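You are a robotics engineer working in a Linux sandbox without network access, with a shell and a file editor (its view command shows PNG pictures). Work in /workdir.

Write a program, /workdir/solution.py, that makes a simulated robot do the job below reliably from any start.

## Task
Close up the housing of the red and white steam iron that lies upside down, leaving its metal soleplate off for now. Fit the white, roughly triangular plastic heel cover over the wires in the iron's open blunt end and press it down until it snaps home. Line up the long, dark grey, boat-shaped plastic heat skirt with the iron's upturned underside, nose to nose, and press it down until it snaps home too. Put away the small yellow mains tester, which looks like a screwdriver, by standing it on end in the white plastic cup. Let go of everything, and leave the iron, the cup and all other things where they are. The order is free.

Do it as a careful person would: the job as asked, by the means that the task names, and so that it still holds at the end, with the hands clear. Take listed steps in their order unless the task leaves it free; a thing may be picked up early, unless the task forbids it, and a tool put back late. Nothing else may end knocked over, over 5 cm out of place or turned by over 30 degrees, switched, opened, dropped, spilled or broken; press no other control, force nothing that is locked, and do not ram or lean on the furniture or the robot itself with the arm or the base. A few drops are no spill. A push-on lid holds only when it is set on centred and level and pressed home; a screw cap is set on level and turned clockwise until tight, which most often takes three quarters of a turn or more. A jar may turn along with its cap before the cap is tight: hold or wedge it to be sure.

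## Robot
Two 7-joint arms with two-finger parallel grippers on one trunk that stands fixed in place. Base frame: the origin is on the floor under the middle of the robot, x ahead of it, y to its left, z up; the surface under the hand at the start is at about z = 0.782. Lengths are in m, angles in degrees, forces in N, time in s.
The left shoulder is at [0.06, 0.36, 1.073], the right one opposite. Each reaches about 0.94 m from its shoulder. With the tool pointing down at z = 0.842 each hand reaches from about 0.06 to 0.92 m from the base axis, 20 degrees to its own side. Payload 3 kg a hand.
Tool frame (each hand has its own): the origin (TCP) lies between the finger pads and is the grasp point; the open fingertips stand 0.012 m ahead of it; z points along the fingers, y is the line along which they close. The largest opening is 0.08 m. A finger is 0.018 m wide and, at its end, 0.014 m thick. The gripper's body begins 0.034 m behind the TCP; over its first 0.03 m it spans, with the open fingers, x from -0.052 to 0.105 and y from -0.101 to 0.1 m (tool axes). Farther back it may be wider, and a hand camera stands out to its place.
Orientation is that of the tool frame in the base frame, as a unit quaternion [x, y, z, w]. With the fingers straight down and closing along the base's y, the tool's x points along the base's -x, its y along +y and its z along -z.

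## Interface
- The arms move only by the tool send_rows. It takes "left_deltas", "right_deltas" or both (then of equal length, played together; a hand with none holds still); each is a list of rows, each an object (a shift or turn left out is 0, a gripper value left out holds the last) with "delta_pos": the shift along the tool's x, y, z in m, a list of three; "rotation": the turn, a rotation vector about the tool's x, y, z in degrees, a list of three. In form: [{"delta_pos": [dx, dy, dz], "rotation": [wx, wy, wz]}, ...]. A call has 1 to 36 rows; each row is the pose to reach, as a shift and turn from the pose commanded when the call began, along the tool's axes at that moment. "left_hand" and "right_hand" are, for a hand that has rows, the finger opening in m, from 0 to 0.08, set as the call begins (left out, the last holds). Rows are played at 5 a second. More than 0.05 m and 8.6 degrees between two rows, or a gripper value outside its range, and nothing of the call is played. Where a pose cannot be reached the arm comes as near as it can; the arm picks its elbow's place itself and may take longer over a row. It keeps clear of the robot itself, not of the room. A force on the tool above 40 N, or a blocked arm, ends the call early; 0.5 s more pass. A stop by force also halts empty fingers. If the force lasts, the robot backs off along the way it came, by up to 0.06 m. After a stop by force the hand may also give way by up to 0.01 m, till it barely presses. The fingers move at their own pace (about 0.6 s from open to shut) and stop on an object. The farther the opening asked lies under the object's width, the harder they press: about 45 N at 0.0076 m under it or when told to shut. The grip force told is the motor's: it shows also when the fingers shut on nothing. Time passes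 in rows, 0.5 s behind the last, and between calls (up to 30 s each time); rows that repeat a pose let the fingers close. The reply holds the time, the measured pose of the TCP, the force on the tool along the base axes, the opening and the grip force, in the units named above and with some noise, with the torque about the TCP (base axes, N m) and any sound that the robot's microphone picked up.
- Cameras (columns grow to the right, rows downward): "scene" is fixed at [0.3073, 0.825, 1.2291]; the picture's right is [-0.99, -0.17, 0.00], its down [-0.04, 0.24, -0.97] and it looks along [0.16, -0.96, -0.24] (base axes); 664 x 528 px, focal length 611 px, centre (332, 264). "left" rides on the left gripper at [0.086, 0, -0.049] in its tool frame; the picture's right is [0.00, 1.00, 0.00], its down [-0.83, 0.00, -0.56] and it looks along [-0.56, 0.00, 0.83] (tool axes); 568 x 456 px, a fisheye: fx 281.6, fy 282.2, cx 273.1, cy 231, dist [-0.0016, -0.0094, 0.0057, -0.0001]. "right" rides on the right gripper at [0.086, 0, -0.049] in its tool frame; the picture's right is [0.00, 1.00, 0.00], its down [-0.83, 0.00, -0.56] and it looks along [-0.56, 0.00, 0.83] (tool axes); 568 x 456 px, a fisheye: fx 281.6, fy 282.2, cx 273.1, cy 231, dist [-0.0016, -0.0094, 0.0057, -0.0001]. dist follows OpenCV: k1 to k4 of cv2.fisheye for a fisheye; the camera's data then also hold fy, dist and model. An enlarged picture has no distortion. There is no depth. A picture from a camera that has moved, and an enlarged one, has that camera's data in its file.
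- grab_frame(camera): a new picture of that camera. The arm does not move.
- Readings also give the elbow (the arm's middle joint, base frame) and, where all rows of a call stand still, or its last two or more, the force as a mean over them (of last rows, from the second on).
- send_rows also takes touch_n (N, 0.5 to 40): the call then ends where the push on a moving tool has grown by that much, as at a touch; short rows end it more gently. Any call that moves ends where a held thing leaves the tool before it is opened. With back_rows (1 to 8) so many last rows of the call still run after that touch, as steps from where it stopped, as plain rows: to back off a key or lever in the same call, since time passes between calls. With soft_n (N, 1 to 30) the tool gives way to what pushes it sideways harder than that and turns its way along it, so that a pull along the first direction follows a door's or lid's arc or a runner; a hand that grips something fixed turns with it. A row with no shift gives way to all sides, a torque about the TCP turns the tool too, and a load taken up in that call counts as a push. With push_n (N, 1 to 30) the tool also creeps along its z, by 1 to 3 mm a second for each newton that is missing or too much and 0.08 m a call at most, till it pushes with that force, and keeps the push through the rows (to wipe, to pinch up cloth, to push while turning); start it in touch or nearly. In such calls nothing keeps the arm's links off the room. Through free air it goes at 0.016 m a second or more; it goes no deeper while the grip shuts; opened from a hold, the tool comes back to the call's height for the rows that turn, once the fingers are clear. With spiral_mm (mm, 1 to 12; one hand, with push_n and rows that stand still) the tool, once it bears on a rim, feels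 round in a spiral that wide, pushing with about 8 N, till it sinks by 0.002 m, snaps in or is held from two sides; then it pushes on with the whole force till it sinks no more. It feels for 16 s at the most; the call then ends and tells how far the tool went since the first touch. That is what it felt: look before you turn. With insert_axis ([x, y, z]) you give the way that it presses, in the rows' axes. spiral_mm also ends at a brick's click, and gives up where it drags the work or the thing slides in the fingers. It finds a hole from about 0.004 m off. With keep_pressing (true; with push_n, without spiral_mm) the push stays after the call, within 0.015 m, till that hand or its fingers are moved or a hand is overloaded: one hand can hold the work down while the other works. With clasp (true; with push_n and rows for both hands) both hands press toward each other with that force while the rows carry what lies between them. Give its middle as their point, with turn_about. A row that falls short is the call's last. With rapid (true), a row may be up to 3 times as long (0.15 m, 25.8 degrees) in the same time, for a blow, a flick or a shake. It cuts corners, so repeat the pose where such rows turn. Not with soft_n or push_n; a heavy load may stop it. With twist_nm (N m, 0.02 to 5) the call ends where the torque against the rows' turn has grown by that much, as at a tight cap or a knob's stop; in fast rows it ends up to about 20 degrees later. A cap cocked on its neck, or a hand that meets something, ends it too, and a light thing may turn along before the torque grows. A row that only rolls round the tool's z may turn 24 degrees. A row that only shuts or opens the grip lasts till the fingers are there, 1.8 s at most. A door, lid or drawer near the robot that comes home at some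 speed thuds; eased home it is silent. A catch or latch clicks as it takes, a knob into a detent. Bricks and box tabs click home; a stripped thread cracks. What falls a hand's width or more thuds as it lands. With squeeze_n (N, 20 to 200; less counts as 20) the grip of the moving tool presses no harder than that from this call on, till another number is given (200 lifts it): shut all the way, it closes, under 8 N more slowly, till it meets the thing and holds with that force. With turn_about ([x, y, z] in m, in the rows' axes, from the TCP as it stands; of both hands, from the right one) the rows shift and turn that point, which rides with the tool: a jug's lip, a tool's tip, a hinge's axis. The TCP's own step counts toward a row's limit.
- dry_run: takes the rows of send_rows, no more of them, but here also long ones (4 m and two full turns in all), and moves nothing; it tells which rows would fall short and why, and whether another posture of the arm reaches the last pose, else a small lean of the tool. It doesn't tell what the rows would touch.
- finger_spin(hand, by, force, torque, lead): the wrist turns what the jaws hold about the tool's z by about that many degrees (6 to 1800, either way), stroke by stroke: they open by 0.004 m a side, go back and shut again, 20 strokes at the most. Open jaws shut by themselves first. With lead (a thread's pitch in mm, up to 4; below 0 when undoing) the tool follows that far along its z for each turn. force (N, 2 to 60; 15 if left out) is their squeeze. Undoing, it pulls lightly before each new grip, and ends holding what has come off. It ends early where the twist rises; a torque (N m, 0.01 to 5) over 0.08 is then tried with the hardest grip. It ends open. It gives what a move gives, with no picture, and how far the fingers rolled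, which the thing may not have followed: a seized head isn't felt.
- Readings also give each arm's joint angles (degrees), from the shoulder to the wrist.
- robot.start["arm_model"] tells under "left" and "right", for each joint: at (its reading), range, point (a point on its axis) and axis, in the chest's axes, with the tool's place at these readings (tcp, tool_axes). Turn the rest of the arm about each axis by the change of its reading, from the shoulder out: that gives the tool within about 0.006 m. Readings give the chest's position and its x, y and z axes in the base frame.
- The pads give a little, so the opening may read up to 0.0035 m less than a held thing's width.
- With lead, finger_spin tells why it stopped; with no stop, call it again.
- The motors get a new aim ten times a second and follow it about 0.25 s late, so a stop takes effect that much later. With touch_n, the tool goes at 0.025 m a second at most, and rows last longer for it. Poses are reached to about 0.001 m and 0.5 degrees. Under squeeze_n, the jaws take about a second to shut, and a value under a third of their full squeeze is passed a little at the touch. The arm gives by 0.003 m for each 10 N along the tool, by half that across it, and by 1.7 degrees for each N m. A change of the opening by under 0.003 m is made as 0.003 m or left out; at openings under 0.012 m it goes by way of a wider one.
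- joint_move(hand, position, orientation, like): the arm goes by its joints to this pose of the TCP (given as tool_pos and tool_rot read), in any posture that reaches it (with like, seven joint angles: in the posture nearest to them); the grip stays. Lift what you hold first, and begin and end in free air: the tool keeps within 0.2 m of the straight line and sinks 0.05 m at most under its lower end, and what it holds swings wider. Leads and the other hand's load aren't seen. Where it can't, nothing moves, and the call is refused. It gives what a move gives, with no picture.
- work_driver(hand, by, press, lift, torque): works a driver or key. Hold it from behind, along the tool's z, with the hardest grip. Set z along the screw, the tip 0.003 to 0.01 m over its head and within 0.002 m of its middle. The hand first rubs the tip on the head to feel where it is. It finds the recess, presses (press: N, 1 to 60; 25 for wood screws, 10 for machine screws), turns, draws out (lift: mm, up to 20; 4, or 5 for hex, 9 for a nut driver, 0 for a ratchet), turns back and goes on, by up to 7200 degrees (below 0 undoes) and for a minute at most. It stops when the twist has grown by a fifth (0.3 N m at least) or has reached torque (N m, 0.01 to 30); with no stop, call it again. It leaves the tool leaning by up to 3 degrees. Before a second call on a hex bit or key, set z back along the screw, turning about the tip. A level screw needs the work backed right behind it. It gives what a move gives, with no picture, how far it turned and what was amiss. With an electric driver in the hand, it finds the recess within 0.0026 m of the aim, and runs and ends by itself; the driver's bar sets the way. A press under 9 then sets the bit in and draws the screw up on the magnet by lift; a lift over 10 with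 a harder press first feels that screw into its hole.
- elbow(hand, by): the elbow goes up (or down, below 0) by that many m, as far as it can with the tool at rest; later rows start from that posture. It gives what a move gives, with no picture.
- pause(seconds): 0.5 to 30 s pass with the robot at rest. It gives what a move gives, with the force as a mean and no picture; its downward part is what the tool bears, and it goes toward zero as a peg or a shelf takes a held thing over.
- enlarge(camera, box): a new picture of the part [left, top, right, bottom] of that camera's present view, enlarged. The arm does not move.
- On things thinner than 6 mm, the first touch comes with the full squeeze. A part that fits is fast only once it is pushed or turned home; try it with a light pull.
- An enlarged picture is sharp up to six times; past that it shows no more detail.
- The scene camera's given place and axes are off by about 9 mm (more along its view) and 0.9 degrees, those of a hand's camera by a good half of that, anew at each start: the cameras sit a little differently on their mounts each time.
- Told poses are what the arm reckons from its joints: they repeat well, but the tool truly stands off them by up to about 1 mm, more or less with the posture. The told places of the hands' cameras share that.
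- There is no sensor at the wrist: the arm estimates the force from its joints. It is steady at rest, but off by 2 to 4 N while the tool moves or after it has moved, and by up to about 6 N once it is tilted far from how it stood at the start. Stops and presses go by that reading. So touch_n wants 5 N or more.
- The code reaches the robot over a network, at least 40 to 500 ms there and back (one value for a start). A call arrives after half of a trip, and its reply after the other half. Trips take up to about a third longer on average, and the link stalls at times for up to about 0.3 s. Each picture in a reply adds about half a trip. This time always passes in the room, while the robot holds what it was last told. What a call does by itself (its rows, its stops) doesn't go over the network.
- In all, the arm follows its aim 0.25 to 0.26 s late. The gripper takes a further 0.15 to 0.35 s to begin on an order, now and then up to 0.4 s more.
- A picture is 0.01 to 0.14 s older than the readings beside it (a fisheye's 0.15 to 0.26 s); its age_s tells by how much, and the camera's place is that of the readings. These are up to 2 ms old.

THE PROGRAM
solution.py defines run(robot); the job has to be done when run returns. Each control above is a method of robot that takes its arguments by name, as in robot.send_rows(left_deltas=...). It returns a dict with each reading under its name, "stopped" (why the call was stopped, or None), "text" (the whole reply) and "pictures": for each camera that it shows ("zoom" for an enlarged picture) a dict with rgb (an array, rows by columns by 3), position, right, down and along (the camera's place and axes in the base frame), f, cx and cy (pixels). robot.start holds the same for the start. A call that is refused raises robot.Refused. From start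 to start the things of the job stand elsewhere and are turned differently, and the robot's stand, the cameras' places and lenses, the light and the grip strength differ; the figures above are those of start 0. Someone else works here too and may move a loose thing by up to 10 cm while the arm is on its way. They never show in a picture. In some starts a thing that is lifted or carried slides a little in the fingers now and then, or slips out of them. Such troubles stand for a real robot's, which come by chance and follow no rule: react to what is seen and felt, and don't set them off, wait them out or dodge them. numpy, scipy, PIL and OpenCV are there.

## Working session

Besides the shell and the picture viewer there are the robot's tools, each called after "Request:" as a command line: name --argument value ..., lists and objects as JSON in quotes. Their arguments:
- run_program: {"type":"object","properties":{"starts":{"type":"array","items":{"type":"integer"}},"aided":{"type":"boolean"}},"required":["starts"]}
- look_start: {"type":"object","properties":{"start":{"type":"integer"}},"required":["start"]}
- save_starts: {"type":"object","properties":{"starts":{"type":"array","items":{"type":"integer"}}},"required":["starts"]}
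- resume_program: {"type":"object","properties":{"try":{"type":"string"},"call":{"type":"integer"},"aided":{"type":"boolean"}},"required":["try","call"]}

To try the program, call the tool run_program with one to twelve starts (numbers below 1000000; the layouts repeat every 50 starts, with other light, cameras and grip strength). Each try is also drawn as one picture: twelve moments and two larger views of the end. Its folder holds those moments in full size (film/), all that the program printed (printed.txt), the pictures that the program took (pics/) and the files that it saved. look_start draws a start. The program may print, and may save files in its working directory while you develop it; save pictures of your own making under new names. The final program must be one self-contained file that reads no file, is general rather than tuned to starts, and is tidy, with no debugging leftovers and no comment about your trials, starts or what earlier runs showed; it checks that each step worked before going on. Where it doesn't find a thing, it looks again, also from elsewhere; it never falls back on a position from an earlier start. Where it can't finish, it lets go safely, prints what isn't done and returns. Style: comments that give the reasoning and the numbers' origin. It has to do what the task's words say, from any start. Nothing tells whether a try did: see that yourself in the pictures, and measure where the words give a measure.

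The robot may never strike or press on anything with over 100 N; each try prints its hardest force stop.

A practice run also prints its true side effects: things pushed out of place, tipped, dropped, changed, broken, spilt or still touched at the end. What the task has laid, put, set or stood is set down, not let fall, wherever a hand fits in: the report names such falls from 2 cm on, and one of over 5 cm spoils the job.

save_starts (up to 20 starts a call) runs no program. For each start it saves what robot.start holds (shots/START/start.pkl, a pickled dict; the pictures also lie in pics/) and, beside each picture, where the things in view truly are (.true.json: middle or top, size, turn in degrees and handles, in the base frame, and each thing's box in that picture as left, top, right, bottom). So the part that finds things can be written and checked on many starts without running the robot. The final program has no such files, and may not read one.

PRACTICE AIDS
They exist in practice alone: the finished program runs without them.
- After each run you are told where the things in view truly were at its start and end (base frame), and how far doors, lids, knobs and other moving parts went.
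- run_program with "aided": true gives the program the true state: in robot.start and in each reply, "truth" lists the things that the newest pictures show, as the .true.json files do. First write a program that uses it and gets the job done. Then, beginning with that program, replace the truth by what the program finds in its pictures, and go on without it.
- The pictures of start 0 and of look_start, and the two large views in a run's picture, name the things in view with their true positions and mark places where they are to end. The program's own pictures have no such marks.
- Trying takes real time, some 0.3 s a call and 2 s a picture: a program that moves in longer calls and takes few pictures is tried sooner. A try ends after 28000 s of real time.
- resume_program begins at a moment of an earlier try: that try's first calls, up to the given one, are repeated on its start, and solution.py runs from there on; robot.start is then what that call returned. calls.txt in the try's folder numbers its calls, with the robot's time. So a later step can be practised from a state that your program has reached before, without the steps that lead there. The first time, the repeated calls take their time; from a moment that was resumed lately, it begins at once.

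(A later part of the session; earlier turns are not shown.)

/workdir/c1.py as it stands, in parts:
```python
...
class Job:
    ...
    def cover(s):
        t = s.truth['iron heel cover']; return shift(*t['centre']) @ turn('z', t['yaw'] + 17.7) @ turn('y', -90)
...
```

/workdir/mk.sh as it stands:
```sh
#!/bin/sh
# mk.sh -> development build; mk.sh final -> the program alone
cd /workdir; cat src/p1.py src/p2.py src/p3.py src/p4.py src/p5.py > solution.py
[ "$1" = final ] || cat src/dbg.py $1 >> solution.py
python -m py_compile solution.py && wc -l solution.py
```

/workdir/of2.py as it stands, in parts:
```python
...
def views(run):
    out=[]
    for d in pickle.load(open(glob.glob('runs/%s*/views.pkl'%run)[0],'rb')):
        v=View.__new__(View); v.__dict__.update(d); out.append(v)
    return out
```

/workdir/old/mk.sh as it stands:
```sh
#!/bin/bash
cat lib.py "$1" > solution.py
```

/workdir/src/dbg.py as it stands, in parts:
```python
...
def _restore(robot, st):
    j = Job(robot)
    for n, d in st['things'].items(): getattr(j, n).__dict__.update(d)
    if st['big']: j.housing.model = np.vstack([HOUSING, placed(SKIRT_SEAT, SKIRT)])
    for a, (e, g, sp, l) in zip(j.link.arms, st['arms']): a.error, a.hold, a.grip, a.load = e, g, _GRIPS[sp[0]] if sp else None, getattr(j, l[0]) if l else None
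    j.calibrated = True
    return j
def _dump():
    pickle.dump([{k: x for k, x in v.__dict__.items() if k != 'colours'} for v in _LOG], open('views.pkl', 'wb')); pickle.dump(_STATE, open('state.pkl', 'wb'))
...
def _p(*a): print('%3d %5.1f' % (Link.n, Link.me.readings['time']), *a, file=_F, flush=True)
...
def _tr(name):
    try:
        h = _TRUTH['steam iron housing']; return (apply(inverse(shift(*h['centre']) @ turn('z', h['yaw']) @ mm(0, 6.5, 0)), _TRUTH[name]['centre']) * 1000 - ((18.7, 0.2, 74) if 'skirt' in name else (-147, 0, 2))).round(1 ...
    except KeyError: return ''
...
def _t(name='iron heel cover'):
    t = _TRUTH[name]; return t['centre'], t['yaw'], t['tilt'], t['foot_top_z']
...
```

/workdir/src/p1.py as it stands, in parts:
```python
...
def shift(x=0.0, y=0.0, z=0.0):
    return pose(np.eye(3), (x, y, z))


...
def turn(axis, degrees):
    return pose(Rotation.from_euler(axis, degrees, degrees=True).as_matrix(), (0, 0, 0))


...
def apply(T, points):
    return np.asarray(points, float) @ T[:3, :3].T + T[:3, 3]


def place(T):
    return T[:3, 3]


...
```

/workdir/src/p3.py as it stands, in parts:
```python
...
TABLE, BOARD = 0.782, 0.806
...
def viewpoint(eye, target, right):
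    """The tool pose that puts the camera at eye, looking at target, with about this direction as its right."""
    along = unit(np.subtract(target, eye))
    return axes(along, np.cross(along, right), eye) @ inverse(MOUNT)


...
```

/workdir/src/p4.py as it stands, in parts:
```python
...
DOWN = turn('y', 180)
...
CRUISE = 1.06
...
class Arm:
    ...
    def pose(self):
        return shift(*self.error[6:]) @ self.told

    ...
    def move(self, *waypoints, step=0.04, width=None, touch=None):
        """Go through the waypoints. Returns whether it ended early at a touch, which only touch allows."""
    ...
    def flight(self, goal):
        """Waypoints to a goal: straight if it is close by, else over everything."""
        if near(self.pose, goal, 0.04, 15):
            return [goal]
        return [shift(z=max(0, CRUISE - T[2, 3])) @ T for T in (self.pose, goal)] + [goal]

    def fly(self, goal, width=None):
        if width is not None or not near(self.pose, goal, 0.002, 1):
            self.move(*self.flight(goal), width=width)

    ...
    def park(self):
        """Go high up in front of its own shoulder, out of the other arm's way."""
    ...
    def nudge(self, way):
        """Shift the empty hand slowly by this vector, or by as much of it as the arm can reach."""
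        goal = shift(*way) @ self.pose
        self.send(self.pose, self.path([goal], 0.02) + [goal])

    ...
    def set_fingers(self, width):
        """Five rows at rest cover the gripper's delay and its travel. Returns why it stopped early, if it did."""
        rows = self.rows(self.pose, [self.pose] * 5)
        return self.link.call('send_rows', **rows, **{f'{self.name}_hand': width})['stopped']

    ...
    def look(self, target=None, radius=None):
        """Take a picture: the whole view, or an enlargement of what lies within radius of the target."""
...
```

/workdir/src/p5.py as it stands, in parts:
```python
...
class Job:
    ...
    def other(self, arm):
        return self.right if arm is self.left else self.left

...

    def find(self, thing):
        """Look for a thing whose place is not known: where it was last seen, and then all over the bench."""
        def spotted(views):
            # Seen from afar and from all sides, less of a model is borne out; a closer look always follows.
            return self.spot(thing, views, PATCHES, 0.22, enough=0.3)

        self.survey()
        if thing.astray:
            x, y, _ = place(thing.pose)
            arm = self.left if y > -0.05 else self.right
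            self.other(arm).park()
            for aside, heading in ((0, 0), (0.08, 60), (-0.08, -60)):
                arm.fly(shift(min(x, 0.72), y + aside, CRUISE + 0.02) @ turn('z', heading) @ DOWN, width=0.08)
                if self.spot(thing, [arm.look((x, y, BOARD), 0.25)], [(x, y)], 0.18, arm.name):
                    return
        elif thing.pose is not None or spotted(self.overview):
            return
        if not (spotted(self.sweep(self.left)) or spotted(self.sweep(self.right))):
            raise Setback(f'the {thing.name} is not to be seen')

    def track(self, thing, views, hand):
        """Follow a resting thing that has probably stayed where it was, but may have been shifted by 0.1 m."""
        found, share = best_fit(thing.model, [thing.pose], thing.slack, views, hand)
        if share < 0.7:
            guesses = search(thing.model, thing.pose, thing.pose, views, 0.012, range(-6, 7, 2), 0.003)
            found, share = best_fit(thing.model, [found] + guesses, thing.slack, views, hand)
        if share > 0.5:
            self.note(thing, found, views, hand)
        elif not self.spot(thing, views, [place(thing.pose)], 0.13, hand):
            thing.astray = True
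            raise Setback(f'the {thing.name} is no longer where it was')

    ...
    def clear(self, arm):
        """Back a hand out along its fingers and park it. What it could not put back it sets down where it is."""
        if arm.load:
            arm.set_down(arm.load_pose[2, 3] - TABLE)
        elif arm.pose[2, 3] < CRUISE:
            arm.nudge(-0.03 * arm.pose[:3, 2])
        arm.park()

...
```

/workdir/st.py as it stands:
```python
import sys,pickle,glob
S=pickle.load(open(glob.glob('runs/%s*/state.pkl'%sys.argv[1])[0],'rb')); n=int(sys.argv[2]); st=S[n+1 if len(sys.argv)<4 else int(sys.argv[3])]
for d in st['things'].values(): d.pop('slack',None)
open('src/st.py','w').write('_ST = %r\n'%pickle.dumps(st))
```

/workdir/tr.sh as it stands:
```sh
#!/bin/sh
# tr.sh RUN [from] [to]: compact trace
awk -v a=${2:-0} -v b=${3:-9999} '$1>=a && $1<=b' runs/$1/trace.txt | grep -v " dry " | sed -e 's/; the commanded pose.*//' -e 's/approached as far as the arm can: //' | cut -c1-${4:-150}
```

```bash
cd /workdir && ./tr.sh 040_start13 0 999 200; cut -c1-100 runs/040_start13/joints.txt | head -4; ls runs/040_start13/pics; tail -18 runs/040_start13/calls.txt | tr '\n' ';'
```

```text
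  6 253.9 see_in_hand right heel cover [ 0.7  0.2 -0.3 -0.3  0.1  0.2] [0.73]
  7 258.8 at station
  8 260.7 mid
  9 262.2 mid2
 10 263.9 high
 10 263.9 hold [ 0.7  0.2 -0.3 -0.3  0.1  0.2] []
 11 265.4 28
 11 265.4 hold [ 0.7  0.2 -0.3 -0.3  0.1  0.2] []
 12 266.9 8
 13 269.0 7
 17 272.8 dropped ([0.833, -0.196, 0.87], 65.0, 0, [0.807, 0.933]) [-0.5 -0.2  1. ]
3 right [ 16   2  13 133 -38  36 -96] [ 552.7 -112.6  989. ] [-0.8, 1.0, 1.6] 0.0143 ['run', '_ca', 
4 left [ -20   32   46  101   27   61 -108] [ 626.6   47.5 1002.9] [0.0, 1.5, -3.1] 0.0218 ['run', '
7 left [ -5  31  32 109  26   5 -52] [743.8  83.8 981.1] [0.0, 1.3, -2.9] 0.0218 ['watch_iron', 'wat
8 right [  11   17    9  114  -36   36 -109] [ 687.1 -165.4  986.3] [-0.3, 0.7, -0.2] 0.0143 ['run',
132_zoom.json
132_zoom.png
133_left.json
133_left.png
134_right.json
134_right.png
138_right.json
138_right.png
139_zoom.json
139_zoom.png
150_right.json
150_right.png
151_left.json
151_left.png
105 243.8 s enlarge;106 244.1 s grab_frame;107 244.4 s grab_frame;108 246.4 s send_rows;109 253.9 s send_rows;110 254.1 s grab_frame;111 254.4 s enlarge;112 258.8 s send_rows;113 260.7 s send_rows;114 262.2 s send_rows;115 263.9 s send_rows;116 265.4 s send_rows;117 266.9 s send_rows;118 269.0 s send_rows;119 271.1 s send_rows;120 272.8 s send_rows;121 273.0 s grab_frame;122 273.3 s grab_frame;
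```

```bash
cd /workdir && python st.py 040_start13 7 7 && cat > src/x4.py <<'E'
def run(robot):
  try:
    j = _restore(robot, pickle.loads(_ST)); left, right = j.left, j.right
    p = place(right.load_pose).copy(); right.load = None
    right.set_fingers(0.03); right.move(*[right.pose] * 5)
    right.look(); left.look(); _p('dropped', _t(), _tr('iron heel cover'))
    right.nudge(-0.04 * right.pose[:3, 2]); left.park()
    target = np.r_[p[:2], BOARD]
    for dx, dy, heading in ((-0.10, 0, 0), (-0.08, -0.13, 60), (-0.16, 0.1, -20)):
        goal = viewpoint(target + (dx, dy, 0.28), target, turn('z', heading)[:3, 1])
        right.move(*right.flight(goal), width=0.08); right.look(target, 0.2)
    _p('end', _t(), _tr('iron heel cover'))
  finally: _dump()
E
./mk.sh "src/st.py src/x4.py"
```

```text
1320 solution.py
```

Request:
resume_program --try "040_start13" --call 117 --aided true

```text
start 13: the program crashed; ended at 282 s after 7 calls; force stops 0; side effects: none; picture: runs/041_start13/film.png
truly, at the start (base frame, m): steam iron housing middle [0.901, -0.066, 0.867], turned 66.0 degrees; yellow mains tester middle [0.486, -0.13, 0.788], turned -90.0 degrees; plastic cup middle [0.393, -0.035, 0.83], turned 156.0 degrees; iron soleplate middle [0.713, -0.135, 0.815], turned 147.0 degrees; iron heel cover middle [0.541, 0.099, 0.789], turned -56.0 degrees; bit case lid middle [0.779, 0.1, 0.819], turned to -0.0 degrees (shut 0.0, open 165.0); red steam seal middle [0.733, 0.062, 0.809], turned -90.0 degrees; screwdriver bit case middle [0.776, 0.108, 0.81], turned -63.0 degrees; black rag middle [0.676, -0.425, 0.799], its own corners [[0.662, -0.26, 0.785], [0.586, -0.575, 0.785], [0.706, -0.574, 0.785], [0.779, -0.282, 0.809]],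 56% lying open; large fibre router front antenna middle [0.814, 0.371, 0.838], turned to 4.4 degrees (shut 4.0, open 95.0); iron heat skirt middle [0.882, -0.034, 0.941], turned 57.0 degrees; large fibre router middle [0.885, 0.296, 0.831], turned -40.0 degrees; long red screwdriver middle [0.783, -0.239, 0.816], turned -87.0 degrees; pliers handle middle [0.822, -0.364, 0.812], turned to 0.0 degrees (shut 0.0, open 32.0); steel spring clip middle [0.793, -0.41, 0.808], turned -148.0 degrees
truly, at the end (base frame, m): steam iron housing middle [0.901, -0.066, 0.867], turned 66.0 degrees; yellow mains tester middle [0.388, -0.032, 0.843], turned 82.0 degrees; plastic cup middle [0.393, -0.035, 0.83], turned 156.0 degrees; skirt's neutral contact middle [0.848, -0.12, 0.933], slid to -0.0 (shut 0.0, open 0.002); skirt's live contact middle [0.884, -0.136, 0.933], slid to -0.0 (shut 0.0, open 0.002); iron heat skirt middle [0.903, -0.046, 0.941], turned 66.0 degrees; steel terminal screw middle [0.767, -0.193, 0.823], turned to 0.0 degrees (shut 0.0, open 1080.0); brass terminal screw middle [0.789, -0.16, 0.823], turned to 360.0 degrees (shut 0.0, open 1080.0); iron heel cover middle [0.888, -0.238, 0.837], turned 97.0 degrees; long red screwdriver middle [0.783, -0.239, 0.816], turned -88.0 degrees; iron soleplate middle [0.713, -0.135, 0.815], turned 147.0 degrees; green screwdriver middle [0.851, -0.275, 0.821], turned -80.0 degrees; small screw middle [0.776, -0.327, 0.809], turned -140.0 degrees; pliers handle middle [0.822, -0.364, 0.812], turned to 0.0 degrees (shut 0.0, open 32.0); braided iron cord middle [0.897, -0.044, 0.825]; fan down rod middle [0.923, -0.344, 0.816], turned 130.0 degrees
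truly, parts that move: bit case lid turns from 0 (shut) to 165 (open) degrees: -0 at the start, -0 to -0 on the way, -0 at the end; large fibre router front antenna turns from 4 (shut) to 95 (open) degrees: 4.4 at the start, 4.4 to 4.4 on the way, 4.4 at the end; pliers handle turns from 0 (shut) to 32 (open) degrees: 0 at the start, 0 to 0 on the way, 0 at the end; skirt's neutral contact slides from 0 (shut) to 2 (open) mm: -0 at the start, -0 to -0 on the way, -0 at the end; steel terminal screw turns from 0 (shut) to 1080 (open) degrees: 0 at the start, 0 to 0 on the way, 0 at the end; brass terminal screw turns from 0 (shut) to 1080 (open) degrees: 360 at the start, 360 to 360 on the way, 360 at the end; skirt's live contact slides from 0 (shut) to 2 (open) mm: -0 at the start, -0 to -0 on the way, -0 at the end
Traceback (most recent call last):
  File "solution.py", line 1318, in run
    right.move(*right.flight(goal), width=0.08); right.look(target, 0.2)
    ~~~~~~~~~~^^^^^^^^^^^^^^^^^^^^^^^^^^^^^^^^^
  File "solution.py", line 609, in move
    raise Setback(f'the {self.name} arm fell short of its goal')
<run_path>.Setback: the right arm fell short of its goal
```

Request:
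resume_program --try "040_start13" --call 116 --aided true

```text
start 13: the program crashed; ended at 280 s after 7 calls; force stops 0; side effects: none; picture: runs/042_start13/film.png
truly, at the start (base frame, m): steam iron housing middle [0.901, -0.066, 0.867], turned 66.0 degrees; yellow mains tester middle [0.486, -0.13, 0.788], turned -90.0 degrees; plastic cup middle [0.393, -0.035, 0.83], turned 156.0 degrees; iron soleplate middle [0.713, -0.135, 0.815], turned 147.0 degrees; iron heel cover middle [0.541, 0.099, 0.789], turned -56.0 degrees; bit case lid middle [0.779, 0.1, 0.819], turned to -0.0 degrees (shut 0.0, open 165.0); red steam seal middle [0.733, 0.062, 0.809], turned -90.0 degrees; screwdriver bit case middle [0.776, 0.108, 0.81], turned -63.0 degrees; black rag middle [0.676, -0.425, 0.799], its own corners [[0.662, -0.26, 0.785], [0.586, -0.575, 0.785], [0.706, -0.574, 0.785], [0.779, -0.282, 0.809]], 56% lying open; large fibre router front antenna middle [0.814, 0.371, 0.838], turned to 4.4 degrees (shut 4.0, open 95.0); iron heat skirt middle [0.882, -0.034, 0.941], turned 57.0 degrees; large fibre router middle [0.885, 0.296, 0.831], turned -40.0 degrees; long red screwdriver middle [0.783, -0.239, 0.816], turned -87.0 degrees; pliers handle middle [0.822, -0.364, 0.812], turned to 0.0 degrees (shut 0.0, open 32.0); steel spring clip middle [0.793, -0.41, 0.808], turned -148.0 degrees
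truly, at the end (base frame, m): steam iron housing middle [0.901, -0.066, 0.867], turned 66.0 degrees; yellow mains tester middle [0.388, -0.032, 0.843], turned 82.0 degrees; plastic cup middle [0.393, -0.035, 0.83], turned 156.0 degrees; skirt's neutral contact middle [0.848, -0.12, 0.933], slid to -0.0 (shut 0.0, open 0.002); skirt's live contact middle [0.884, -0.136, 0.933], slid to -0.0 (shut 0.0, open 0.002); iron heat skirt middle [0.903, -0.046, 0.941], turned 66.0 degrees; iron heel cover middle [0.788, -0.235, 0.832], turned -78.0 degrees; steel terminal screw middle [0.767, -0.193, 0.823], turned to 0.0 degrees (shut 0.0, open 1080.0); brass terminal screw middle [0.789, -0.16, 0.823], turned to 360.0 degrees (shut 0.0, open 1080.0); long red screwdriver middle [0.783, -0.239, 0.816], turned -87.0 degrees; iron soleplate middle [0.713, -0.135, 0.815], turned 147.0 degrees; green screwdriver middle [0.849, -0.275, 0.821], turned -78.0 degrees; small screw middle [0.776, -0.327, 0.809], turned -140.0 degrees; pliers handle middle [0.822, -0.364, 0.812], turned to 0.0 degrees (shut 0.0, open 32.0); braided iron cord middle [0.897, -0.044, 0.825]; fan down rod middle [0.923, -0.344, 0.816], turned 130.0 degrees
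truly, parts that move: bit case lid turns from 0 (shut) to 165 (open) degrees: -0 at the start, -0 to -0 on the way, -0 at the end; large fibre router front antenna turns from 4 (shut) to 95 (open) degrees: 4.4 at the start, 4.4 to 4.4 on the way, 4.4 at the end; pliers handle turns from 0 (shut) to 32 (open) degrees: 0 at the start, 0 to 0 on the way, 0 at the end; skirt's neutral contact slides from 0 (shut) to 2 (open) mm: -0 at the start, -0 to -0 on the way, -0 at the end; steel terminal screw turns from 0 (shut) to 1080 (open) degrees: 0 at the start, 0 to 0 on the way, 0 at the end; brass terminal screw turns from 0 (shut) to 1080 (open) degrees: 360 at the start, 360 to 360 on the way, 360 at the end; skirt's live contact slides from 0 (shut) to 2 (open) mm: -0 at the start, -0 to -0 on the way, -0 at the end
Traceback (most recent call last):
  File "solution.py", line 1318, in run
    right.move(*right.flight(goal), width=0.08); right.look(target, 0.2)
    ~~~~~~~~~~^^^^^^^^^^^^^^^^^^^^^^^^^^^^^^^^^
  File "solution.py", line 609, in move
    raise Setback(f'the {self.name} arm fell short of its goal')
<run_path>.Setback: the right arm fell short of its goal
```

Request:
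resume_program --try "040_start13" --call 115 --aided true

```text
start 13: the program crashed; ended at 279 s after 7 calls; force stops 0; side effects: none; picture: runs/043_start13/film.png
truly, at the start (base frame, m): steam iron housing middle [0.901, -0.066, 0.867], turned 66.0 degrees; yellow mains tester middle [0.486, -0.13, 0.788], turned -90.0 degrees; plastic cup middle [0.393, -0.035, 0.83], turned 156.0 degrees; iron soleplate middle [0.713, -0.135, 0.815], turned 147.0 degrees; iron heel cover middle [0.541, 0.099, 0.789], turned -56.0 degrees; bit case lid middle [0.779, 0.1, 0.819], turned to -0.0 degrees (shut 0.0, open 165.0); red steam seal middle [0.733, 0.062, 0.809], turned -90.0 degrees; screwdriver bit case middle [0.776, 0.108, 0.81], turned -63.0 degrees; black rag middle [0.676, -0.425, 0.799], its own corners [[0.662, -0.26, 0.785], [0.586, -0.575, 0.785], [0.706, -0.574, 0.785], [0.779, -0.282, 0.809]], 56% lying open; large fibre router front antenna middle [0.814, 0.371, 0.838], turned to 4.4 degrees (shut 4.0, open 95.0); iron heat skirt middle [0.882, -0.034, 0.941], turned 57.0 degrees; large fibre router middle [0.885, 0.296, 0.831], turned -40.0 degrees; long red screwdriver middle [0.783, -0.239, 0.816], turned -87.0 degrees; pliers handle middle [0.822, -0.364, 0.812], turned to 0.0 degrees (shut 0.0, open 32.0); steel spring clip middle [0.793, -0.41, 0.808], turned -148.0 degrees
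truly, at the end (base frame, m): steam iron housing middle [0.901, -0.066, 0.867], turned 66.0 degrees; yellow mains tester middle [0.388, -0.032, 0.843], turned 82.0 degrees; plastic cup middle [0.393, -0.035, 0.83], turned 156.0 degrees; skirt's neutral contact middle [0.848, -0.12, 0.933], slid to -0.0 (shut 0.0, open 0.002); skirt's live contact middle [0.884, -0.136, 0.933], slid to -0.0 (shut 0.0, open 0.002); iron heel cover middle [0.802, -0.191, 0.86], turned 70.0 degrees; iron heat skirt middle [0.903, -0.046, 0.941], turned 66.0 degrees; steel terminal screw middle [0.767, -0.193, 0.823], turned to 0.0 degrees (shut 0.0, open 1080.0); brass terminal screw middle [0.789, -0.16, 0.823], turned to 360.0 degrees (shut 0.0, open 1080.0); long red screwdriver middle [0.784, -0.239, 0.816], turned -87.0 degrees; iron soleplate middle [0.713, -0.135, 0.815], turned 147.0 degrees; green screwdriver middle [0.851, -0.275, 0.821], turned -80.0 degrees; small screw middle [0.776, -0.327, 0.809], turned -140.0 degrees; pliers handle middle [0.822, -0.364, 0.812], turned to 0.0 degrees (shut 0.0, open 32.0); red pliers middle [0.837, -0.376, 0.813], turned 38.0 degrees; fan down rod middle [0.923, -0.344, 0.816], turned 130.0 degrees
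truly, parts that move: bit case lid turns from 0 (shut) to 165 (open) degrees: -0 at the start, -0 to -0 on the way, -0 at the end; large fibre router front antenna turns from 4 (shut) to 95 (open) degrees: 4.4 at the start, 4.4 to 4.4 on the way, 4.4 at the end; pliers handle turns from 0 (shut) to 32 (open) degrees: 0 at the start, 0 to 0 on the way, 0 at the end; skirt's neutral contact slides from 0 (shut) to 2 (open) mm: -0 at the start, -0 to -0 on the way, -0 at the end; steel terminal screw turns from 0 (shut) to 1080 (open) degrees: 0 at the start, 0 to 0 on the way, 0 at the end; brass terminal screw turns from 0 (shut) to 1080 (open) degrees: 360 at the start, 360 to 360 on the way, 360 at the end; skirt's live contact slides from 0 (shut) to 2 (open) mm: -0 at the start, -0 to -0 on the way, -0 at the end
Traceback (most recent call last):
  File "solution.py", line 1318, in run
    right.move(*right.flight(goal), width=0.08); right.look(target, 0.2)
    ~~~~~~~~~~^^^^^^^^^^^^^^^^^^^^^^^^^^^^^^^^^
  File "solution.py", line 609, in move
    raise Setback(f'the {self.name} arm fell short of its goal')
<run_path>.Setback: the right arm fell short of its goal
```

Request:
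resume_program --try "040_start13" --call 114 --aided true

```text
start 13: the program crashed; ended at 267 s after 4 calls; force stops 0; side effects: none; picture: runs/044_start13/film.png
truly, at the start (base frame, m): steam iron housing middle [0.901, -0.066, 0.867], turned 66.0 degrees; yellow mains tester middle [0.486, -0.13, 0.788], turned -90.0 degrees; plastic cup middle [0.393, -0.035, 0.83], turned 156.0 degrees; iron soleplate middle [0.713, -0.135, 0.815], turned 147.0 degrees; iron heel cover middle [0.541, 0.099, 0.789], turned -56.0 degrees; bit case lid middle [0.779, 0.1, 0.819], turned to -0.0 degrees (shut 0.0, open 165.0); red steam seal middle [0.733, 0.062, 0.809], turned -90.0 degrees; screwdriver bit case middle [0.776, 0.108, 0.81], turned -63.0 degrees; black rag middle [0.676, -0.425, 0.799], its own corners [[0.662, -0.26, 0.785], [0.586, -0.575, 0.785], [0.706, -0.574, 0.785], [0.779, -0.282, 0.809]], 56% lying open; large fibre router front antenna middle [0.814, 0.371, 0.838], turned to 4.4 degrees (shut 4.0, open 95.0); iron heat skirt middle [0.882, -0.034, 0.941], turned 57.0 degrees; large fibre router middle [0.885, 0.296, 0.831], turned -40.0 degrees; long red screwdriver middle [0.783, -0.239, 0.816], turned -87.0 degrees; pliers handle middle [0.822, -0.364, 0.812], turned to 0.0 degrees (shut 0.0, open 32.0); steel spring clip middle [0.793, -0.41, 0.808], turned -148.0 degrees
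truly, at the end (base frame, m): steam iron housing middle [0.901, -0.066, 0.867], turned 66.0 degrees; yellow mains tester middle [0.388, -0.032, 0.843], turned 82.0 degrees; plastic cup middle [0.393, -0.035, 0.83], turned 156.0 degrees; skirt's neutral contact middle [0.848, -0.12, 0.933], slid to -0.0 (shut 0.0, open 0.002); skirt's live contact middle [0.884, -0.136, 0.933], slid to -0.0 (shut 0.0, open 0.002); steel terminal screw middle [0.767, -0.193, 0.823], turned to -0.0 degrees (shut 0.0, open 1080.0); bit case lid middle [0.779, 0.1, 0.819], turned to -0.0 degrees (shut 0.0, open 165.0); brass terminal screw middle [0.789, -0.16, 0.823], turned to 360.0 degrees (shut 0.0, open 1080.0); red steam seal middle [0.733, 0.062, 0.809], turned -90.0 degrees; size five star driver bit middle [0.782, 0.109, 0.813], turned -63.0 degrees; size six star driver bit middle [0.787, 0.099, 0.813], turned -63.0 degrees; size four star driver bit middle [0.776, 0.119, 0.813], turned -63.0 degrees; size seven star driver bit middle [0.792, 0.089, 0.813], turned -63.0 degrees; screwdriver bit case middle [0.776, 0.108, 0.81], turned -63.0 degrees; small screw middle [0.744, 0.046, 0.809], turned 120.0 degrees; size three star driver bit middle [0.771, 0.129, 0.813], turned -63.0 degrees
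truly, parts that move: bit case lid turns from 0 (shut) to 165 (open) degrees: -0 at the start, -0 to -0 on the way, -0 at the end; large fibre router front antenna turns from 4 (shut) to 95 (open) degrees: 4.4 at the start, 4.4 to 4.4 on the way, 4.4 at the end; pliers handle turns from 0 (shut) to 32 (open) degrees: 0 at the start, 0 to 0 on the way, 0 at the end; skirt's neutral contact slides from 0 (shut) to 2 (open) mm: -0 at the start, -0 to -0 on the way, -0 at the end; steel terminal screw turns from 0 (shut) to 1080 (open) degrees: 0 at the start, 0 to 0 on the way, -0 at the end; brass terminal screw turns from 0 (shut) to 1080 (open) degrees: 360 at the start, 360 to 360 on the way, 360 at the end; skirt's live contact slides from 0 (shut) to 2 (open) mm: -0 at the start, -0 to -0 on the way, -0 at the end
Traceback (most recent call last):
  File "solution.py", line 1313, in run
    right.look(); left.look(); _p('dropped', _t(), _tr('iron heel cover'))
                                             ~~^^
  File "solution.py", line 1299, in _t
    t = _TRUTH[name]; return t['centre'], t['yaw'], t['tilt'], t['foot_top_z']
        ~~~~~~^^^^^^
KeyError: 'iron heel cover'
```

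Request:
resume_program --try "040_start13" --call 113 --aided true

```text
start 13: the program crashed; ended at 266 s after 4 calls; force stops 0; side effects: none; picture: runs/045_start13/film.png
truly, at the start (base frame, m): steam iron housing middle [0.901, -0.066, 0.867], turned 66.0 degrees; yellow mains tester middle [0.486, -0.13, 0.788], turned -90.0 degrees; plastic cup middle [0.393, -0.035, 0.83], turned 156.0 degrees; iron soleplate middle [0.713, -0.135, 0.815], turned 147.0 degrees; iron heel cover middle [0.541, 0.099, 0.789], turned -56.0 degrees; bit case lid middle [0.779, 0.1, 0.819], turned to -0.0 degrees (shut 0.0, open 165.0); red steam seal middle [0.733, 0.062, 0.809], turned -90.0 degrees; screwdriver bit case middle [0.776, 0.108, 0.81], turned -63.0 degrees; black rag middle [0.676, -0.425, 0.799], its own corners [[0.662, -0.26, 0.785], [0.586, -0.575, 0.785], [0.706, -0.574, 0.785], [0.779, -0.282, 0.809]], 56% lying open; large fibre router front antenna middle [0.814, 0.371, 0.838], turned to 4.4 degrees (shut 4.0, open 95.0); iron heat skirt middle [0.882, -0.034, 0.941], turned 57.0 degrees; large fibre router middle [0.885, 0.296, 0.831], turned -40.0 degrees; long red screwdriver middle [0.783, -0.239, 0.816], turned -87.0 degrees; pliers handle middle [0.822, -0.364, 0.812], turned to 0.0 degrees (shut 0.0, open 32.0); steel spring clip middle [0.793, -0.41, 0.808], turned -148.0 degrees
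truly, at the end (base frame, m): steam iron housing middle [0.901, -0.066, 0.867], turned 66.0 degrees; yellow mains tester middle [0.388, -0.032, 0.843], turned 82.0 degrees; plastic cup middle [0.393, -0.035, 0.83], turned 156.0 degrees; bit case lid middle [0.779, 0.1, 0.819], turned to -0.0 degrees (shut 0.0, open 165.0); red steam seal middle [0.733, 0.062, 0.809], turned -90.0 degrees; size five star driver bit middle [0.782, 0.109, 0.813], turned -63.0 degrees; size six star driver bit middle [0.787, 0.099, 0.813], turned -63.0 degrees; size four star driver bit middle [0.776, 0.119, 0.813], turned -63.0 degrees; size seven star driver bit middle [0.792, 0.089, 0.813], turned -63.0 degrees; skirt's neutral contact middle [0.848, -0.12, 0.933], slid to -0.0 (shut 0.0, open 0.002); screwdriver bit case middle [0.776, 0.108, 0.81], turned -63.0 degrees; small screw middle [0.744, 0.046, 0.809], turned 120.0 degrees; size three star driver bit middle [0.771, 0.129, 0.813], turned -63.0 degrees; size eight star driver bit middle [0.797, 0.079, 0.813], turned -63.0 degrees; size five cross driver bit middle [0.794, 0.109, 0.813], turned -63.0 degrees; size six cross driver bit middle [0.799, 0.099, 0.813], turned -63.0 degrees
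truly, parts that move: bit case lid turns from 0 (shut) to 165 (open) degrees: -0 at the start, -0 to -0 on the way, -0 at the end; large fibre router front antenna turns from 4 (shut) to 95 (open) degrees: 4.4 at the start, 4.4 to 4.4 on the way, 4.4 at the end; pliers handle turns from 0 (shut) to 32 (open) degrees: 0 at the start, 0 to 0 on the way, 0 at the end; skirt's neutral contact slides from 0 (shut) to 2 (open) mm: -0 at the start, -0 to -0 on the way, -0 at the end
Traceback (most recent call last):
  File "solution.py", line 1313, in run
    right.look(); left.look(); _p('dropped', _t(), _tr('iron heel cover'))
                                             ~~^^
  File "solution.py", line 1299, in _t
    t = _TRUTH[name]; return t['centre'], t['yaw'], t['tilt'], t['foot_top_z']
        ~~~~~~^^^^^^
KeyError: 'iron heel cover'
```

Request:
resume_program --try "040_start13" --call 112 --aided true

```text
start 13: the program crashed; ended at 264 s after 4 calls; force stops 0; side effects: none; picture: runs/046_start13/film.png
truly, at the start (base frame, m): steam iron housing middle [0.901, -0.066, 0.867], turned 66.0 degrees; yellow mains tester middle [0.486, -0.13, 0.788], turned -90.0 degrees; plastic cup middle [0.393, -0.035, 0.83], turned 156.0 degrees; iron soleplate middle [0.713, -0.135, 0.815], turned 147.0 degrees; iron heel cover middle [0.541, 0.099, 0.789], turned -56.0 degrees; bit case lid middle [0.779, 0.1, 0.819], turned to -0.0 degrees (shut 0.0, open 165.0); red steam seal middle [0.733, 0.062, 0.809], turned -90.0 degrees; screwdriver bit case middle [0.776, 0.108, 0.81], turned -63.0 degrees; black rag middle [0.676, -0.425, 0.799], its own corners [[0.662, -0.26, 0.785], [0.586, -0.575, 0.785], [0.706, -0.574, 0.785], [0.779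, -0.282, 0.809]], 56% lying open; large fibre router front antenna middle [0.814, 0.371, 0.838], turned to 4.4 degrees (shut 4.0, open 95.0); iron heat skirt middle [0.882, -0.034, 0.941], turned 57.0 degrees; large fibre router middle [0.885, 0.296, 0.831], turned -40.0 degrees; long red screwdriver middle [0.783, -0.239, 0.816], turned -87.0 degrees; pliers handle middle [0.822, -0.364, 0.812], turned to 0.0 degrees (shut 0.0, open 32.0); steel spring clip middle [0.793, -0.41, 0.808], turned -148.0 degrees
truly, at the end (base frame, m): steam iron housing middle [0.901, -0.066, 0.867], turned 66.0 degrees; yellow mains tester middle [0.388, -0.032, 0.843], turned 82.0 degrees; plastic cup middle [0.393, -0.035, 0.83], turned 156.0 degrees; bit case lid middle [0.779, 0.1, 0.819], turned to -0.0 degrees (shut 0.0, open 165.0); red steam seal middle [0.733, 0.062, 0.809], turned -90.0 degrees; size five star driver bit middle [0.782, 0.109, 0.813], turned -63.0 degrees; size six star driver bit middle [0.787, 0.099, 0.813], turned -63.0 degrees; size four star driver bit middle [0.776, 0.119, 0.813], turned -63.0 degrees; size seven star driver bit middle [0.792, 0.089, 0.813], turned -63.0 degrees; screwdriver bit case middle [0.776, 0.108, 0.81], turned -63.0 degrees; small screw middle [0.744, 0.046, 0.809], turned 120.0 degrees; size three star driver bit middle [0.771, 0.129, 0.813], turned -63.0 degrees; size eight star driver bit middle [0.797, 0.079, 0.813], turned -63.0 degrees; size five cross driver bit middle [0.794, 0.109, 0.813], turned -63.0 degrees; size six cross driver bit middle [0.799, 0.099, 0.813], turned -63.0 degrees; size four cross driver bit middle [0.788, 0.12, 0.813], turned -63.0 degrees
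truly, parts that move: bit case lid turns from 0 (shut) to 165 (open) degrees: -0 at the start, -0 to -0 on the way, -0 at the end; large fibre router front antenna turns from 4 (shut) to 95 (open) degrees: 4.4 at the start, 4.4 to 4.4 on the way, 4.4 at the end; pliers handle turns from 0 (shut) to 32 (open) degrees: 0 at the start, 0 to 0 on the way, 0 at the end
Traceback (most recent call last):
  File "solution.py", line 1313, in run
    right.look(); left.look(); _p('dropped', _t(), _tr('iron heel cover'))
                                             ~~^^
  File "solution.py", line 1299, in _t
    t = _TRUTH[name]; return t['centre'], t['yaw'], t['tilt'], t['foot_top_z']
        ~~~~~~^^^^^^
KeyError: 'iron heel cover'
```

```bash
cd /workdir; for r in 041 042 043 044 045 046; do ./tr.sh ${r}_start13 | tail -1; done; cat > /tmp/m.py <<'E'
exec(open('of2.py').read())
import sys
rows=[]
for r in sys.argv[1:]:
    V=views(r); rows.append(np.vstack([cv2.resize(np.clip(255*(v.rgb/255.)**(1/1.3),0,255).astype(np.uint8),(300,270)) for v in V[-3:-1]]))
cv2.imwrite('/tmp/m.png',np.hstack(rows)[...,::-1])
E
python /tmp/m.py 041 042 043 044 045 046
```

```text
  7 281.4 SETBACK the right arm fell short of its goal
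  7 279.8 SETBACK the right arm fell short of its goal
  7 278.6 SETBACK the right arm fell short of its goal
```

View /tmp/m.png

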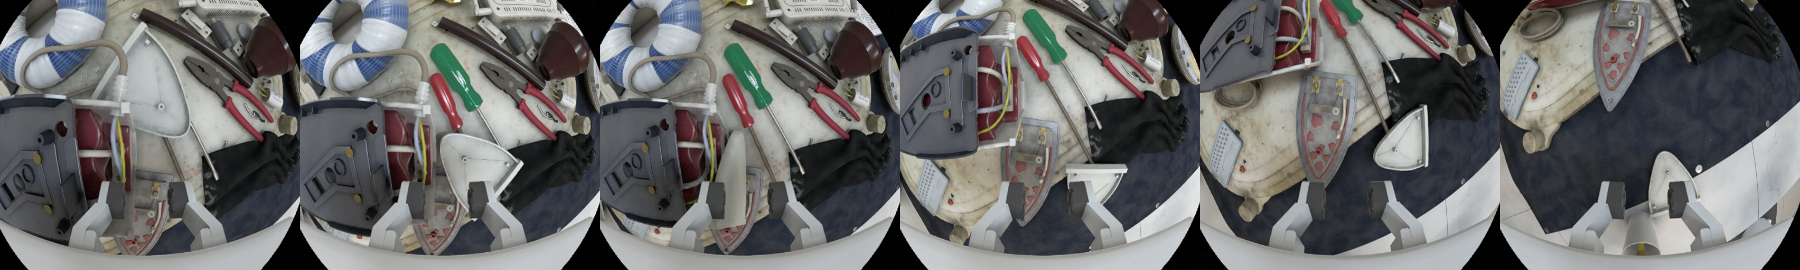

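```bash
cd /workdir && python - <<'E'
s=open('src/p5.py').read()
old=s[s.index("    def find(self, thing):"):s.index("    def track(self")]
new='''    def look_round(self, thing):
        """Look from three sides at the place where a thing was last seen. Returns the views and that place."""
        middle, views = np.r_[place(thing.pose)[:2], BOARD], []
        arm = self.left if middle[1] > 0 else self.right
        self.other(arm).park()
        for bearing in (-60 * arm.side, 0, 50 * arm.side):
            x, y, _ = apply(shift(*middle) @ turn('z', bearing), (-0.15, 0, 0))
            arm.fly(shift(np.clip(x, 0.3, 0.72), y, CRUISE) @ turn('z', bearing) @ DOWN, width=0.08)
            views.append(arm.look())
        return views, middle

''' + old
open('src/p5.py','w').write(s.replace(old,new))
E
cat > src/x4.py <<'E'
def run(robot):
  try:
    j = _restore(robot, pickle.loads(_ST)); left, right = j.left, j.right
    j.cover.pose = right.load_pose; right.load = None
    right.set_fingers(0.03); right.move(*[right.pose] * 5)
    j.clear(right); j.look_round(j.cover)
    _p('end', place(j.cover.pose), _t() if 'iron heel cover' in _TRUTH else None)
    for v in _LOG: v.middle = place(j.cover.pose)
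  except Setback: pass
  finally: _dump()
E
./mk.sh "src/st.py src/x4.py"
```

```text
1328 solution.py
```

Request:
resume_program --try "040_start13" --call 117 --aided true

```text
start 13: the program ran to its end; ended at 291 s after 11 calls; force stops 0; side effects: none; picture: runs/047_start13/film.png
truly, at the start (base frame, m): steam iron housing middle [0.901, -0.066, 0.867], turned 66.0 degrees; yellow mains tester middle [0.486, -0.13, 0.788], turned -90.0 degrees; plastic cup middle [0.393, -0.035, 0.83], turned 156.0 degrees; iron soleplate middle [0.713, -0.135, 0.815], turned 147.0 degrees; iron heel cover middle [0.541, 0.099, 0.789], turned -56.0 degrees; bit case lid middle [0.779, 0.1, 0.819], turned to -0.0 degrees (shut 0.0, open 165.0); red steam seal middle [0.733, 0.062, 0.809], turned -90.0 degrees; screwdriver bit case middle [0.776, 0.108, 0.81], turned -63.0 degrees; black rag middle [0.676, -0.425, 0.799], its own corners [[0.662, -0.26, 0.785], [0.586, -0.575, 0.785], [0.706, -0.574, 0.785], [0.779, -0.282, 0.809]], 56% lying open; large fibre router front antenna middle [0.814, 0.371, 0.838], turned to 4.4 degrees (shut 4.0, open 95.0); iron heat skirt middle [0.882, -0.034, 0.941], turned 57.0 degrees; large fibre router middle [0.885, 0.296, 0.831], turned -40.0 degrees; long red screwdriver middle [0.783, -0.239, 0.816], turned -87.0 degrees; pliers handle middle [0.822, -0.364, 0.812], turned to 0.0 degrees (shut 0.0, open 32.0); steel spring clip middle [0.793, -0.41, 0.808], turned -148.0 degrees
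truly, at the end (base frame, m): steam iron housing middle [0.901, -0.066, 0.867], turned 66.0 degrees; yellow mains tester middle [0.388, -0.032, 0.843], turned 82.0 degrees; plastic cup middle [0.393, -0.035, 0.83], turned 156.0 degrees; skirt's neutral contact middle [0.848, -0.12, 0.933], slid to -0.0 (shut 0.0, open 0.002); iron heat skirt middle [0.903, -0.046, 0.941], turned 66.0 degrees; iron soleplate middle [0.713, -0.135, 0.815], turned 147.0 degrees; brass terminal screw middle [0.789, -0.16, 0.823], turned to 360.0 degrees (shut 0.0, open 1080.0); small screw middle [0.744, 0.046, 0.809], turned 120.0 degrees; black cord clamp middle [0.8, 0.033, 0.808], turned -49.0 degrees; red steam seal middle [0.733, 0.062, 0.809], turned -90.0 degrees; braided iron cord middle [0.897, -0.044, 0.825]; bit case lid middle [0.779, 0.1, 0.819], turned to -0.0 degrees (shut 0.0, open 165.0); long red screwdriver middle [0.783, -0.239, 0.816], turned -88.0 degrees; screwdriver bit case middle [0.776, 0.108, 0.81], turned -63.0 degrees; iron heel cover middle [0.888, -0.238, 0.837], turned 97.0 degrees; green screwdriver middle [0.851, -0.275, 0.821], turned -80.0 degrees
truly, parts that move: bit case lid turns from 0 (shut) to 165 (open) degrees: -0 at the start, -0 to -0 on the way, -0 at the end; large fibre router front antenna turns from 4 (shut) to 95 (open) degrees: 4.4 at the start, 4.4 to 4.4 on the way, 4.4 at the end; pliers handle turns from 0 (shut) to 32 (open) degrees: 0 at the start, 0 to 0 on the way, 0 at the end; fan motor shaft turns from 0 (shut) to 360 (open) degrees: -0 at the start, -0 to -0 on the way, -0 at the end; large fibre router back antenna turns from 18 (shut) to 95 (open) degrees: 17.7 at the start, 17.7 to 17.7 on the way, 17.7 at the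 end; round modem antenna turns from 85 (shut) to 95 (open) degrees: 85.1 at the start, 85.1 to 85.1 on the way, 85.1 at the end; old switch rocker turns from -9 (shut) to 9 (open) degrees: -9 at the start, -9 to -9 on the way, -9 at the end; steel terminal screw turns from 0 (shut) to 1080 (open) degrees: 0 at the start, 0 to 0 on the way, 0 at the end
```

Request:
resume_program --try "040_start13" --call 116 --aided true

```text
start 13: the program ran to its end; ended at 289 s after 11 calls; force stops 0; side effects: none; picture: runs/048_start13/film.png
truly, at the start (base frame, m): steam iron housing middle [0.901, -0.066, 0.867], turned 66.0 degrees; yellow mains tester middle [0.486, -0.13, 0.788], turned -90.0 degrees; plastic cup middle [0.393, -0.035, 0.83], turned 156.0 degrees; iron soleplate middle [0.713, -0.135, 0.815], turned 147.0 degrees; iron heel cover middle [0.541, 0.099, 0.789], turned -56.0 degrees; bit case lid middle [0.779, 0.1, 0.819], turned to -0.0 degrees (shut 0.0, open 165.0); red steam seal middle [0.733, 0.062, 0.809], turned -90.0 degrees; screwdriver bit case middle [0.776, 0.108, 0.81], turned -63.0 degrees; black rag middle [0.676, -0.425, 0.799], its own corners [[0.662, -0.26, 0.785], [0.586, -0.575, 0.785], [0.706, -0.574, 0.785], [0.779, -0.282, 0.809]], 56% lying open; large fibre router front antenna middle [0.814, 0.371, 0.838], turned to 4.4 degrees (shut 4.0, open 95.0); iron heat skirt middle [0.882, -0.034, 0.941], turned 57.0 degrees; large fibre router middle [0.885, 0.296, 0.831], turned -40.0 degrees; long red screwdriver middle [0.783, -0.239, 0.816], turned -87.0 degrees; pliers handle middle [0.822, -0.364, 0.812], turned to 0.0 degrees (shut 0.0, open 32.0); steel spring clip middle [0.793, -0.41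, 0.808], turned -148.0 degrees
truly, at the end (base frame, m): steam iron housing middle [0.901, -0.066, 0.867], turned 66.0 degrees; yellow mains tester middle [0.388, -0.032, 0.843], turned 82.0 degrees; plastic cup middle [0.393, -0.035, 0.83], turned 156.0 degrees; skirt's neutral contact middle [0.848, -0.12, 0.933], slid to -0.0 (shut 0.0, open 0.002); iron heat skirt middle [0.903, -0.046, 0.941], turned 66.0 degrees; iron soleplate middle [0.713, -0.135, 0.815], turned 147.0 degrees; brass terminal screw middle [0.789, -0.16, 0.823], turned to 360.0 degrees (shut 0.0, open 1080.0); iron heel cover middle [0.788, -0.235, 0.832], turned -78.0 degrees; small screw middle [0.744, 0.046, 0.809], turned 120.0 degrees; black cord clamp middle [0.8, 0.033, 0.808], turned -49.0 degrees; red steam seal middle [0.733, 0.062, 0.809], turned -90.0 degrees; braided iron cord middle [0.897, -0.044, 0.825]; bit case lid middle [0.779, 0.1, 0.819], turned to -0.0 degrees (shut 0.0, open 165.0); long red screwdriver middle [0.783, -0.239, 0.816], turned -87.0 degrees; screwdriver bit case middle [0.776, 0.108, 0.81], turned -63.0 degrees; green screwdriver middle [0.849, -0.275, 0.821], turned -78.0 degrees
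truly, parts that move: bit case lid turns from 0 (shut) to 165 (open) degrees: -0 at the start, -0 to -0 on the way, -0 at the end; large fibre router front antenna turns from 4 (shut) to 95 (open) degrees: 4.4 at the start, 4.4 to 4.4 on the way, 4.4 at the end; pliers handle turns from 0 (shut) to 32 (open) degrees: 0 at the start, 0 to 0 on the way, 0 at the end; fan motor shaft turns from 0 (shut) to 360 (open) degrees: -0 at the start, -0 to -0 on the way, -0 at the end; large fibre router back antenna turns from 18 (shut) to 95 (open) degrees: 17.7 at the start, 17.7 to 17.7 on the way, 17.7 at the end; round modem antenna turns from 85 (shut) to 95 (open) degrees: 85.1 at the start, 85.1 to 85.1 on the way, 85.1 at the end; brass terminal screw turns from 0 (shut) to 1080 (open) degrees: 360 at the start, 360 to 360 on the way, 360 at the end; skirt's neutral contact slides from 0 (shut) to 2 (open) mm: -0 at the start, -0 to -0 on the way, -0 at the end
```

Request:
resume_program --try "040_start13" --call 115 --aided true

```text
start 13: the program ran to its end; ended at 288 s after 11 calls; force stops 0; side effects: none; picture: runs/049_start13/film.png
truly, at the start (base frame, m): steam iron housing middle [0.901, -0.066, 0.867], turned 66.0 degrees; yellow mains tester middle [0.486, -0.13, 0.788], turned -90.0 degrees; plastic cup middle [0.393, -0.035, 0.83], turned 156.0 degrees; iron soleplate middle [0.713, -0.135, 0.815], turned 147.0 degrees; iron heel cover middle [0.541, 0.099, 0.789], turned -56.0 degrees; bit case lid middle [0.779, 0.1, 0.819], turned to -0.0 degrees (shut 0.0, open 165.0); red steam seal middle [0.733, 0.062, 0.809], turned -90.0 degrees; screwdriver bit case middle [0.776, 0.108, 0.81], turned -63.0 degrees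; black rag middle [0.676, -0.425, 0.799], its own corners [[0.662, -0.26, 0.785], [0.586, -0.575, 0.785], [0.706, -0.574, 0.785], [0.779, -0.282, 0.809]], 56% lying open; large fibre router front antenna middle [0.814, 0.371, 0.838], turned to 4.4 degrees (shut 4.0, open 95.0); iron heat skirt middle [0.882, -0.034, 0.941], turned 57.0 degrees; large fibre router middle [0.885, 0.296, 0.831], turned -40.0 degrees; long red screwdriver middle [0.783, -0.239, 0.816], turned -87.0 degrees; pliers handle middle [0.822, -0.364, 0.812], turned to 0.0 degrees (shut 0.0, open 32.0); steel spring clip middle [0.793, -0.41, 0.808], turned -148.0 degrees
truly, at the end (base frame, m): steam iron housing middle [0.901, -0.066, 0.867], turned 66.0 degrees; yellow mains tester middle [0.388, -0.032, 0.843], turned 82.0 degrees; plastic cup middle [0.393, -0.035, 0.83], turned 156.0 degrees; skirt's neutral contact middle [0.848, -0.12, 0.933], slid to -0.0 (shut 0.0, open 0.002); iron heel cover middle [0.802, -0.191, 0.86], turned 70.0 degrees; iron heat skirt middle [0.903, -0.046, 0.941], turned 66.0 degrees; iron soleplate middle [0.713, -0.135, 0.815], turned 147.0 degrees; brass terminal screw middle [0.789, -0.16, 0.823], turned to 360.0 degrees (shut 0.0, open 1080.0); small screw middle [0.744, 0.046, 0.809], turned 120.0 degrees; black cord clamp middle [0.8, 0.033, 0.808], turned -49.0 degrees; braided iron cord middle [0.897, -0.044, 0.825]; red steam seal middle [0.733, 0.062, 0.809], turned -90.0 degrees; long red screwdriver middle [0.784, -0.239, 0.816], turned -87.0 degrees; bit case lid middle [0.779, 0.1, 0.819], turned to -0.0 degrees (shut 0.0, open 165.0); screwdriver bit case middle [0.776, 0.108, 0.81], turned -63.0 degrees; green screwdriver middle [0.851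, -0.275, 0.821], turned -80.0 degrees
truly, parts that move: bit case lid turns from 0 (shut) to 165 (open) degrees: -0 at the start, -0 to -0 on the way, -0 at the end; large fibre router front antenna turns from 4 (shut) to 95 (open) degrees: 4.4 at the start, 4.4 to 4.4 on the way, 4.4 at the end; pliers handle turns from 0 (shut) to 32 (open) degrees: 0 at the start, 0 to 0 on the way, 0 at the end; fan motor shaft turns from 0 (shut) to 360 (open) degrees: -0 at the start, -0 to -0 on the way, -0 at the end; large fibre router back antenna turns from 18 (shut) to 95 (open) degrees: 17.7 at the start, 17.7 to 17.7 on the way, 17.7 at the end; round modem antenna turns from 85 (shut) to 95 (open) degrees: 85.1 at the start, 85.1 to 85.1 on the way, 85.1 at the end; skirt's neutral contact slides from 0 (shut) to 2 (open) mm: -0 at the start, -0 to -0 on the way, -0 at the end; brass terminal screw turns from 0 (shut) to 1080 (open) degrees: 360 at the start, 360 to 360 on the way, 360 at the end
```

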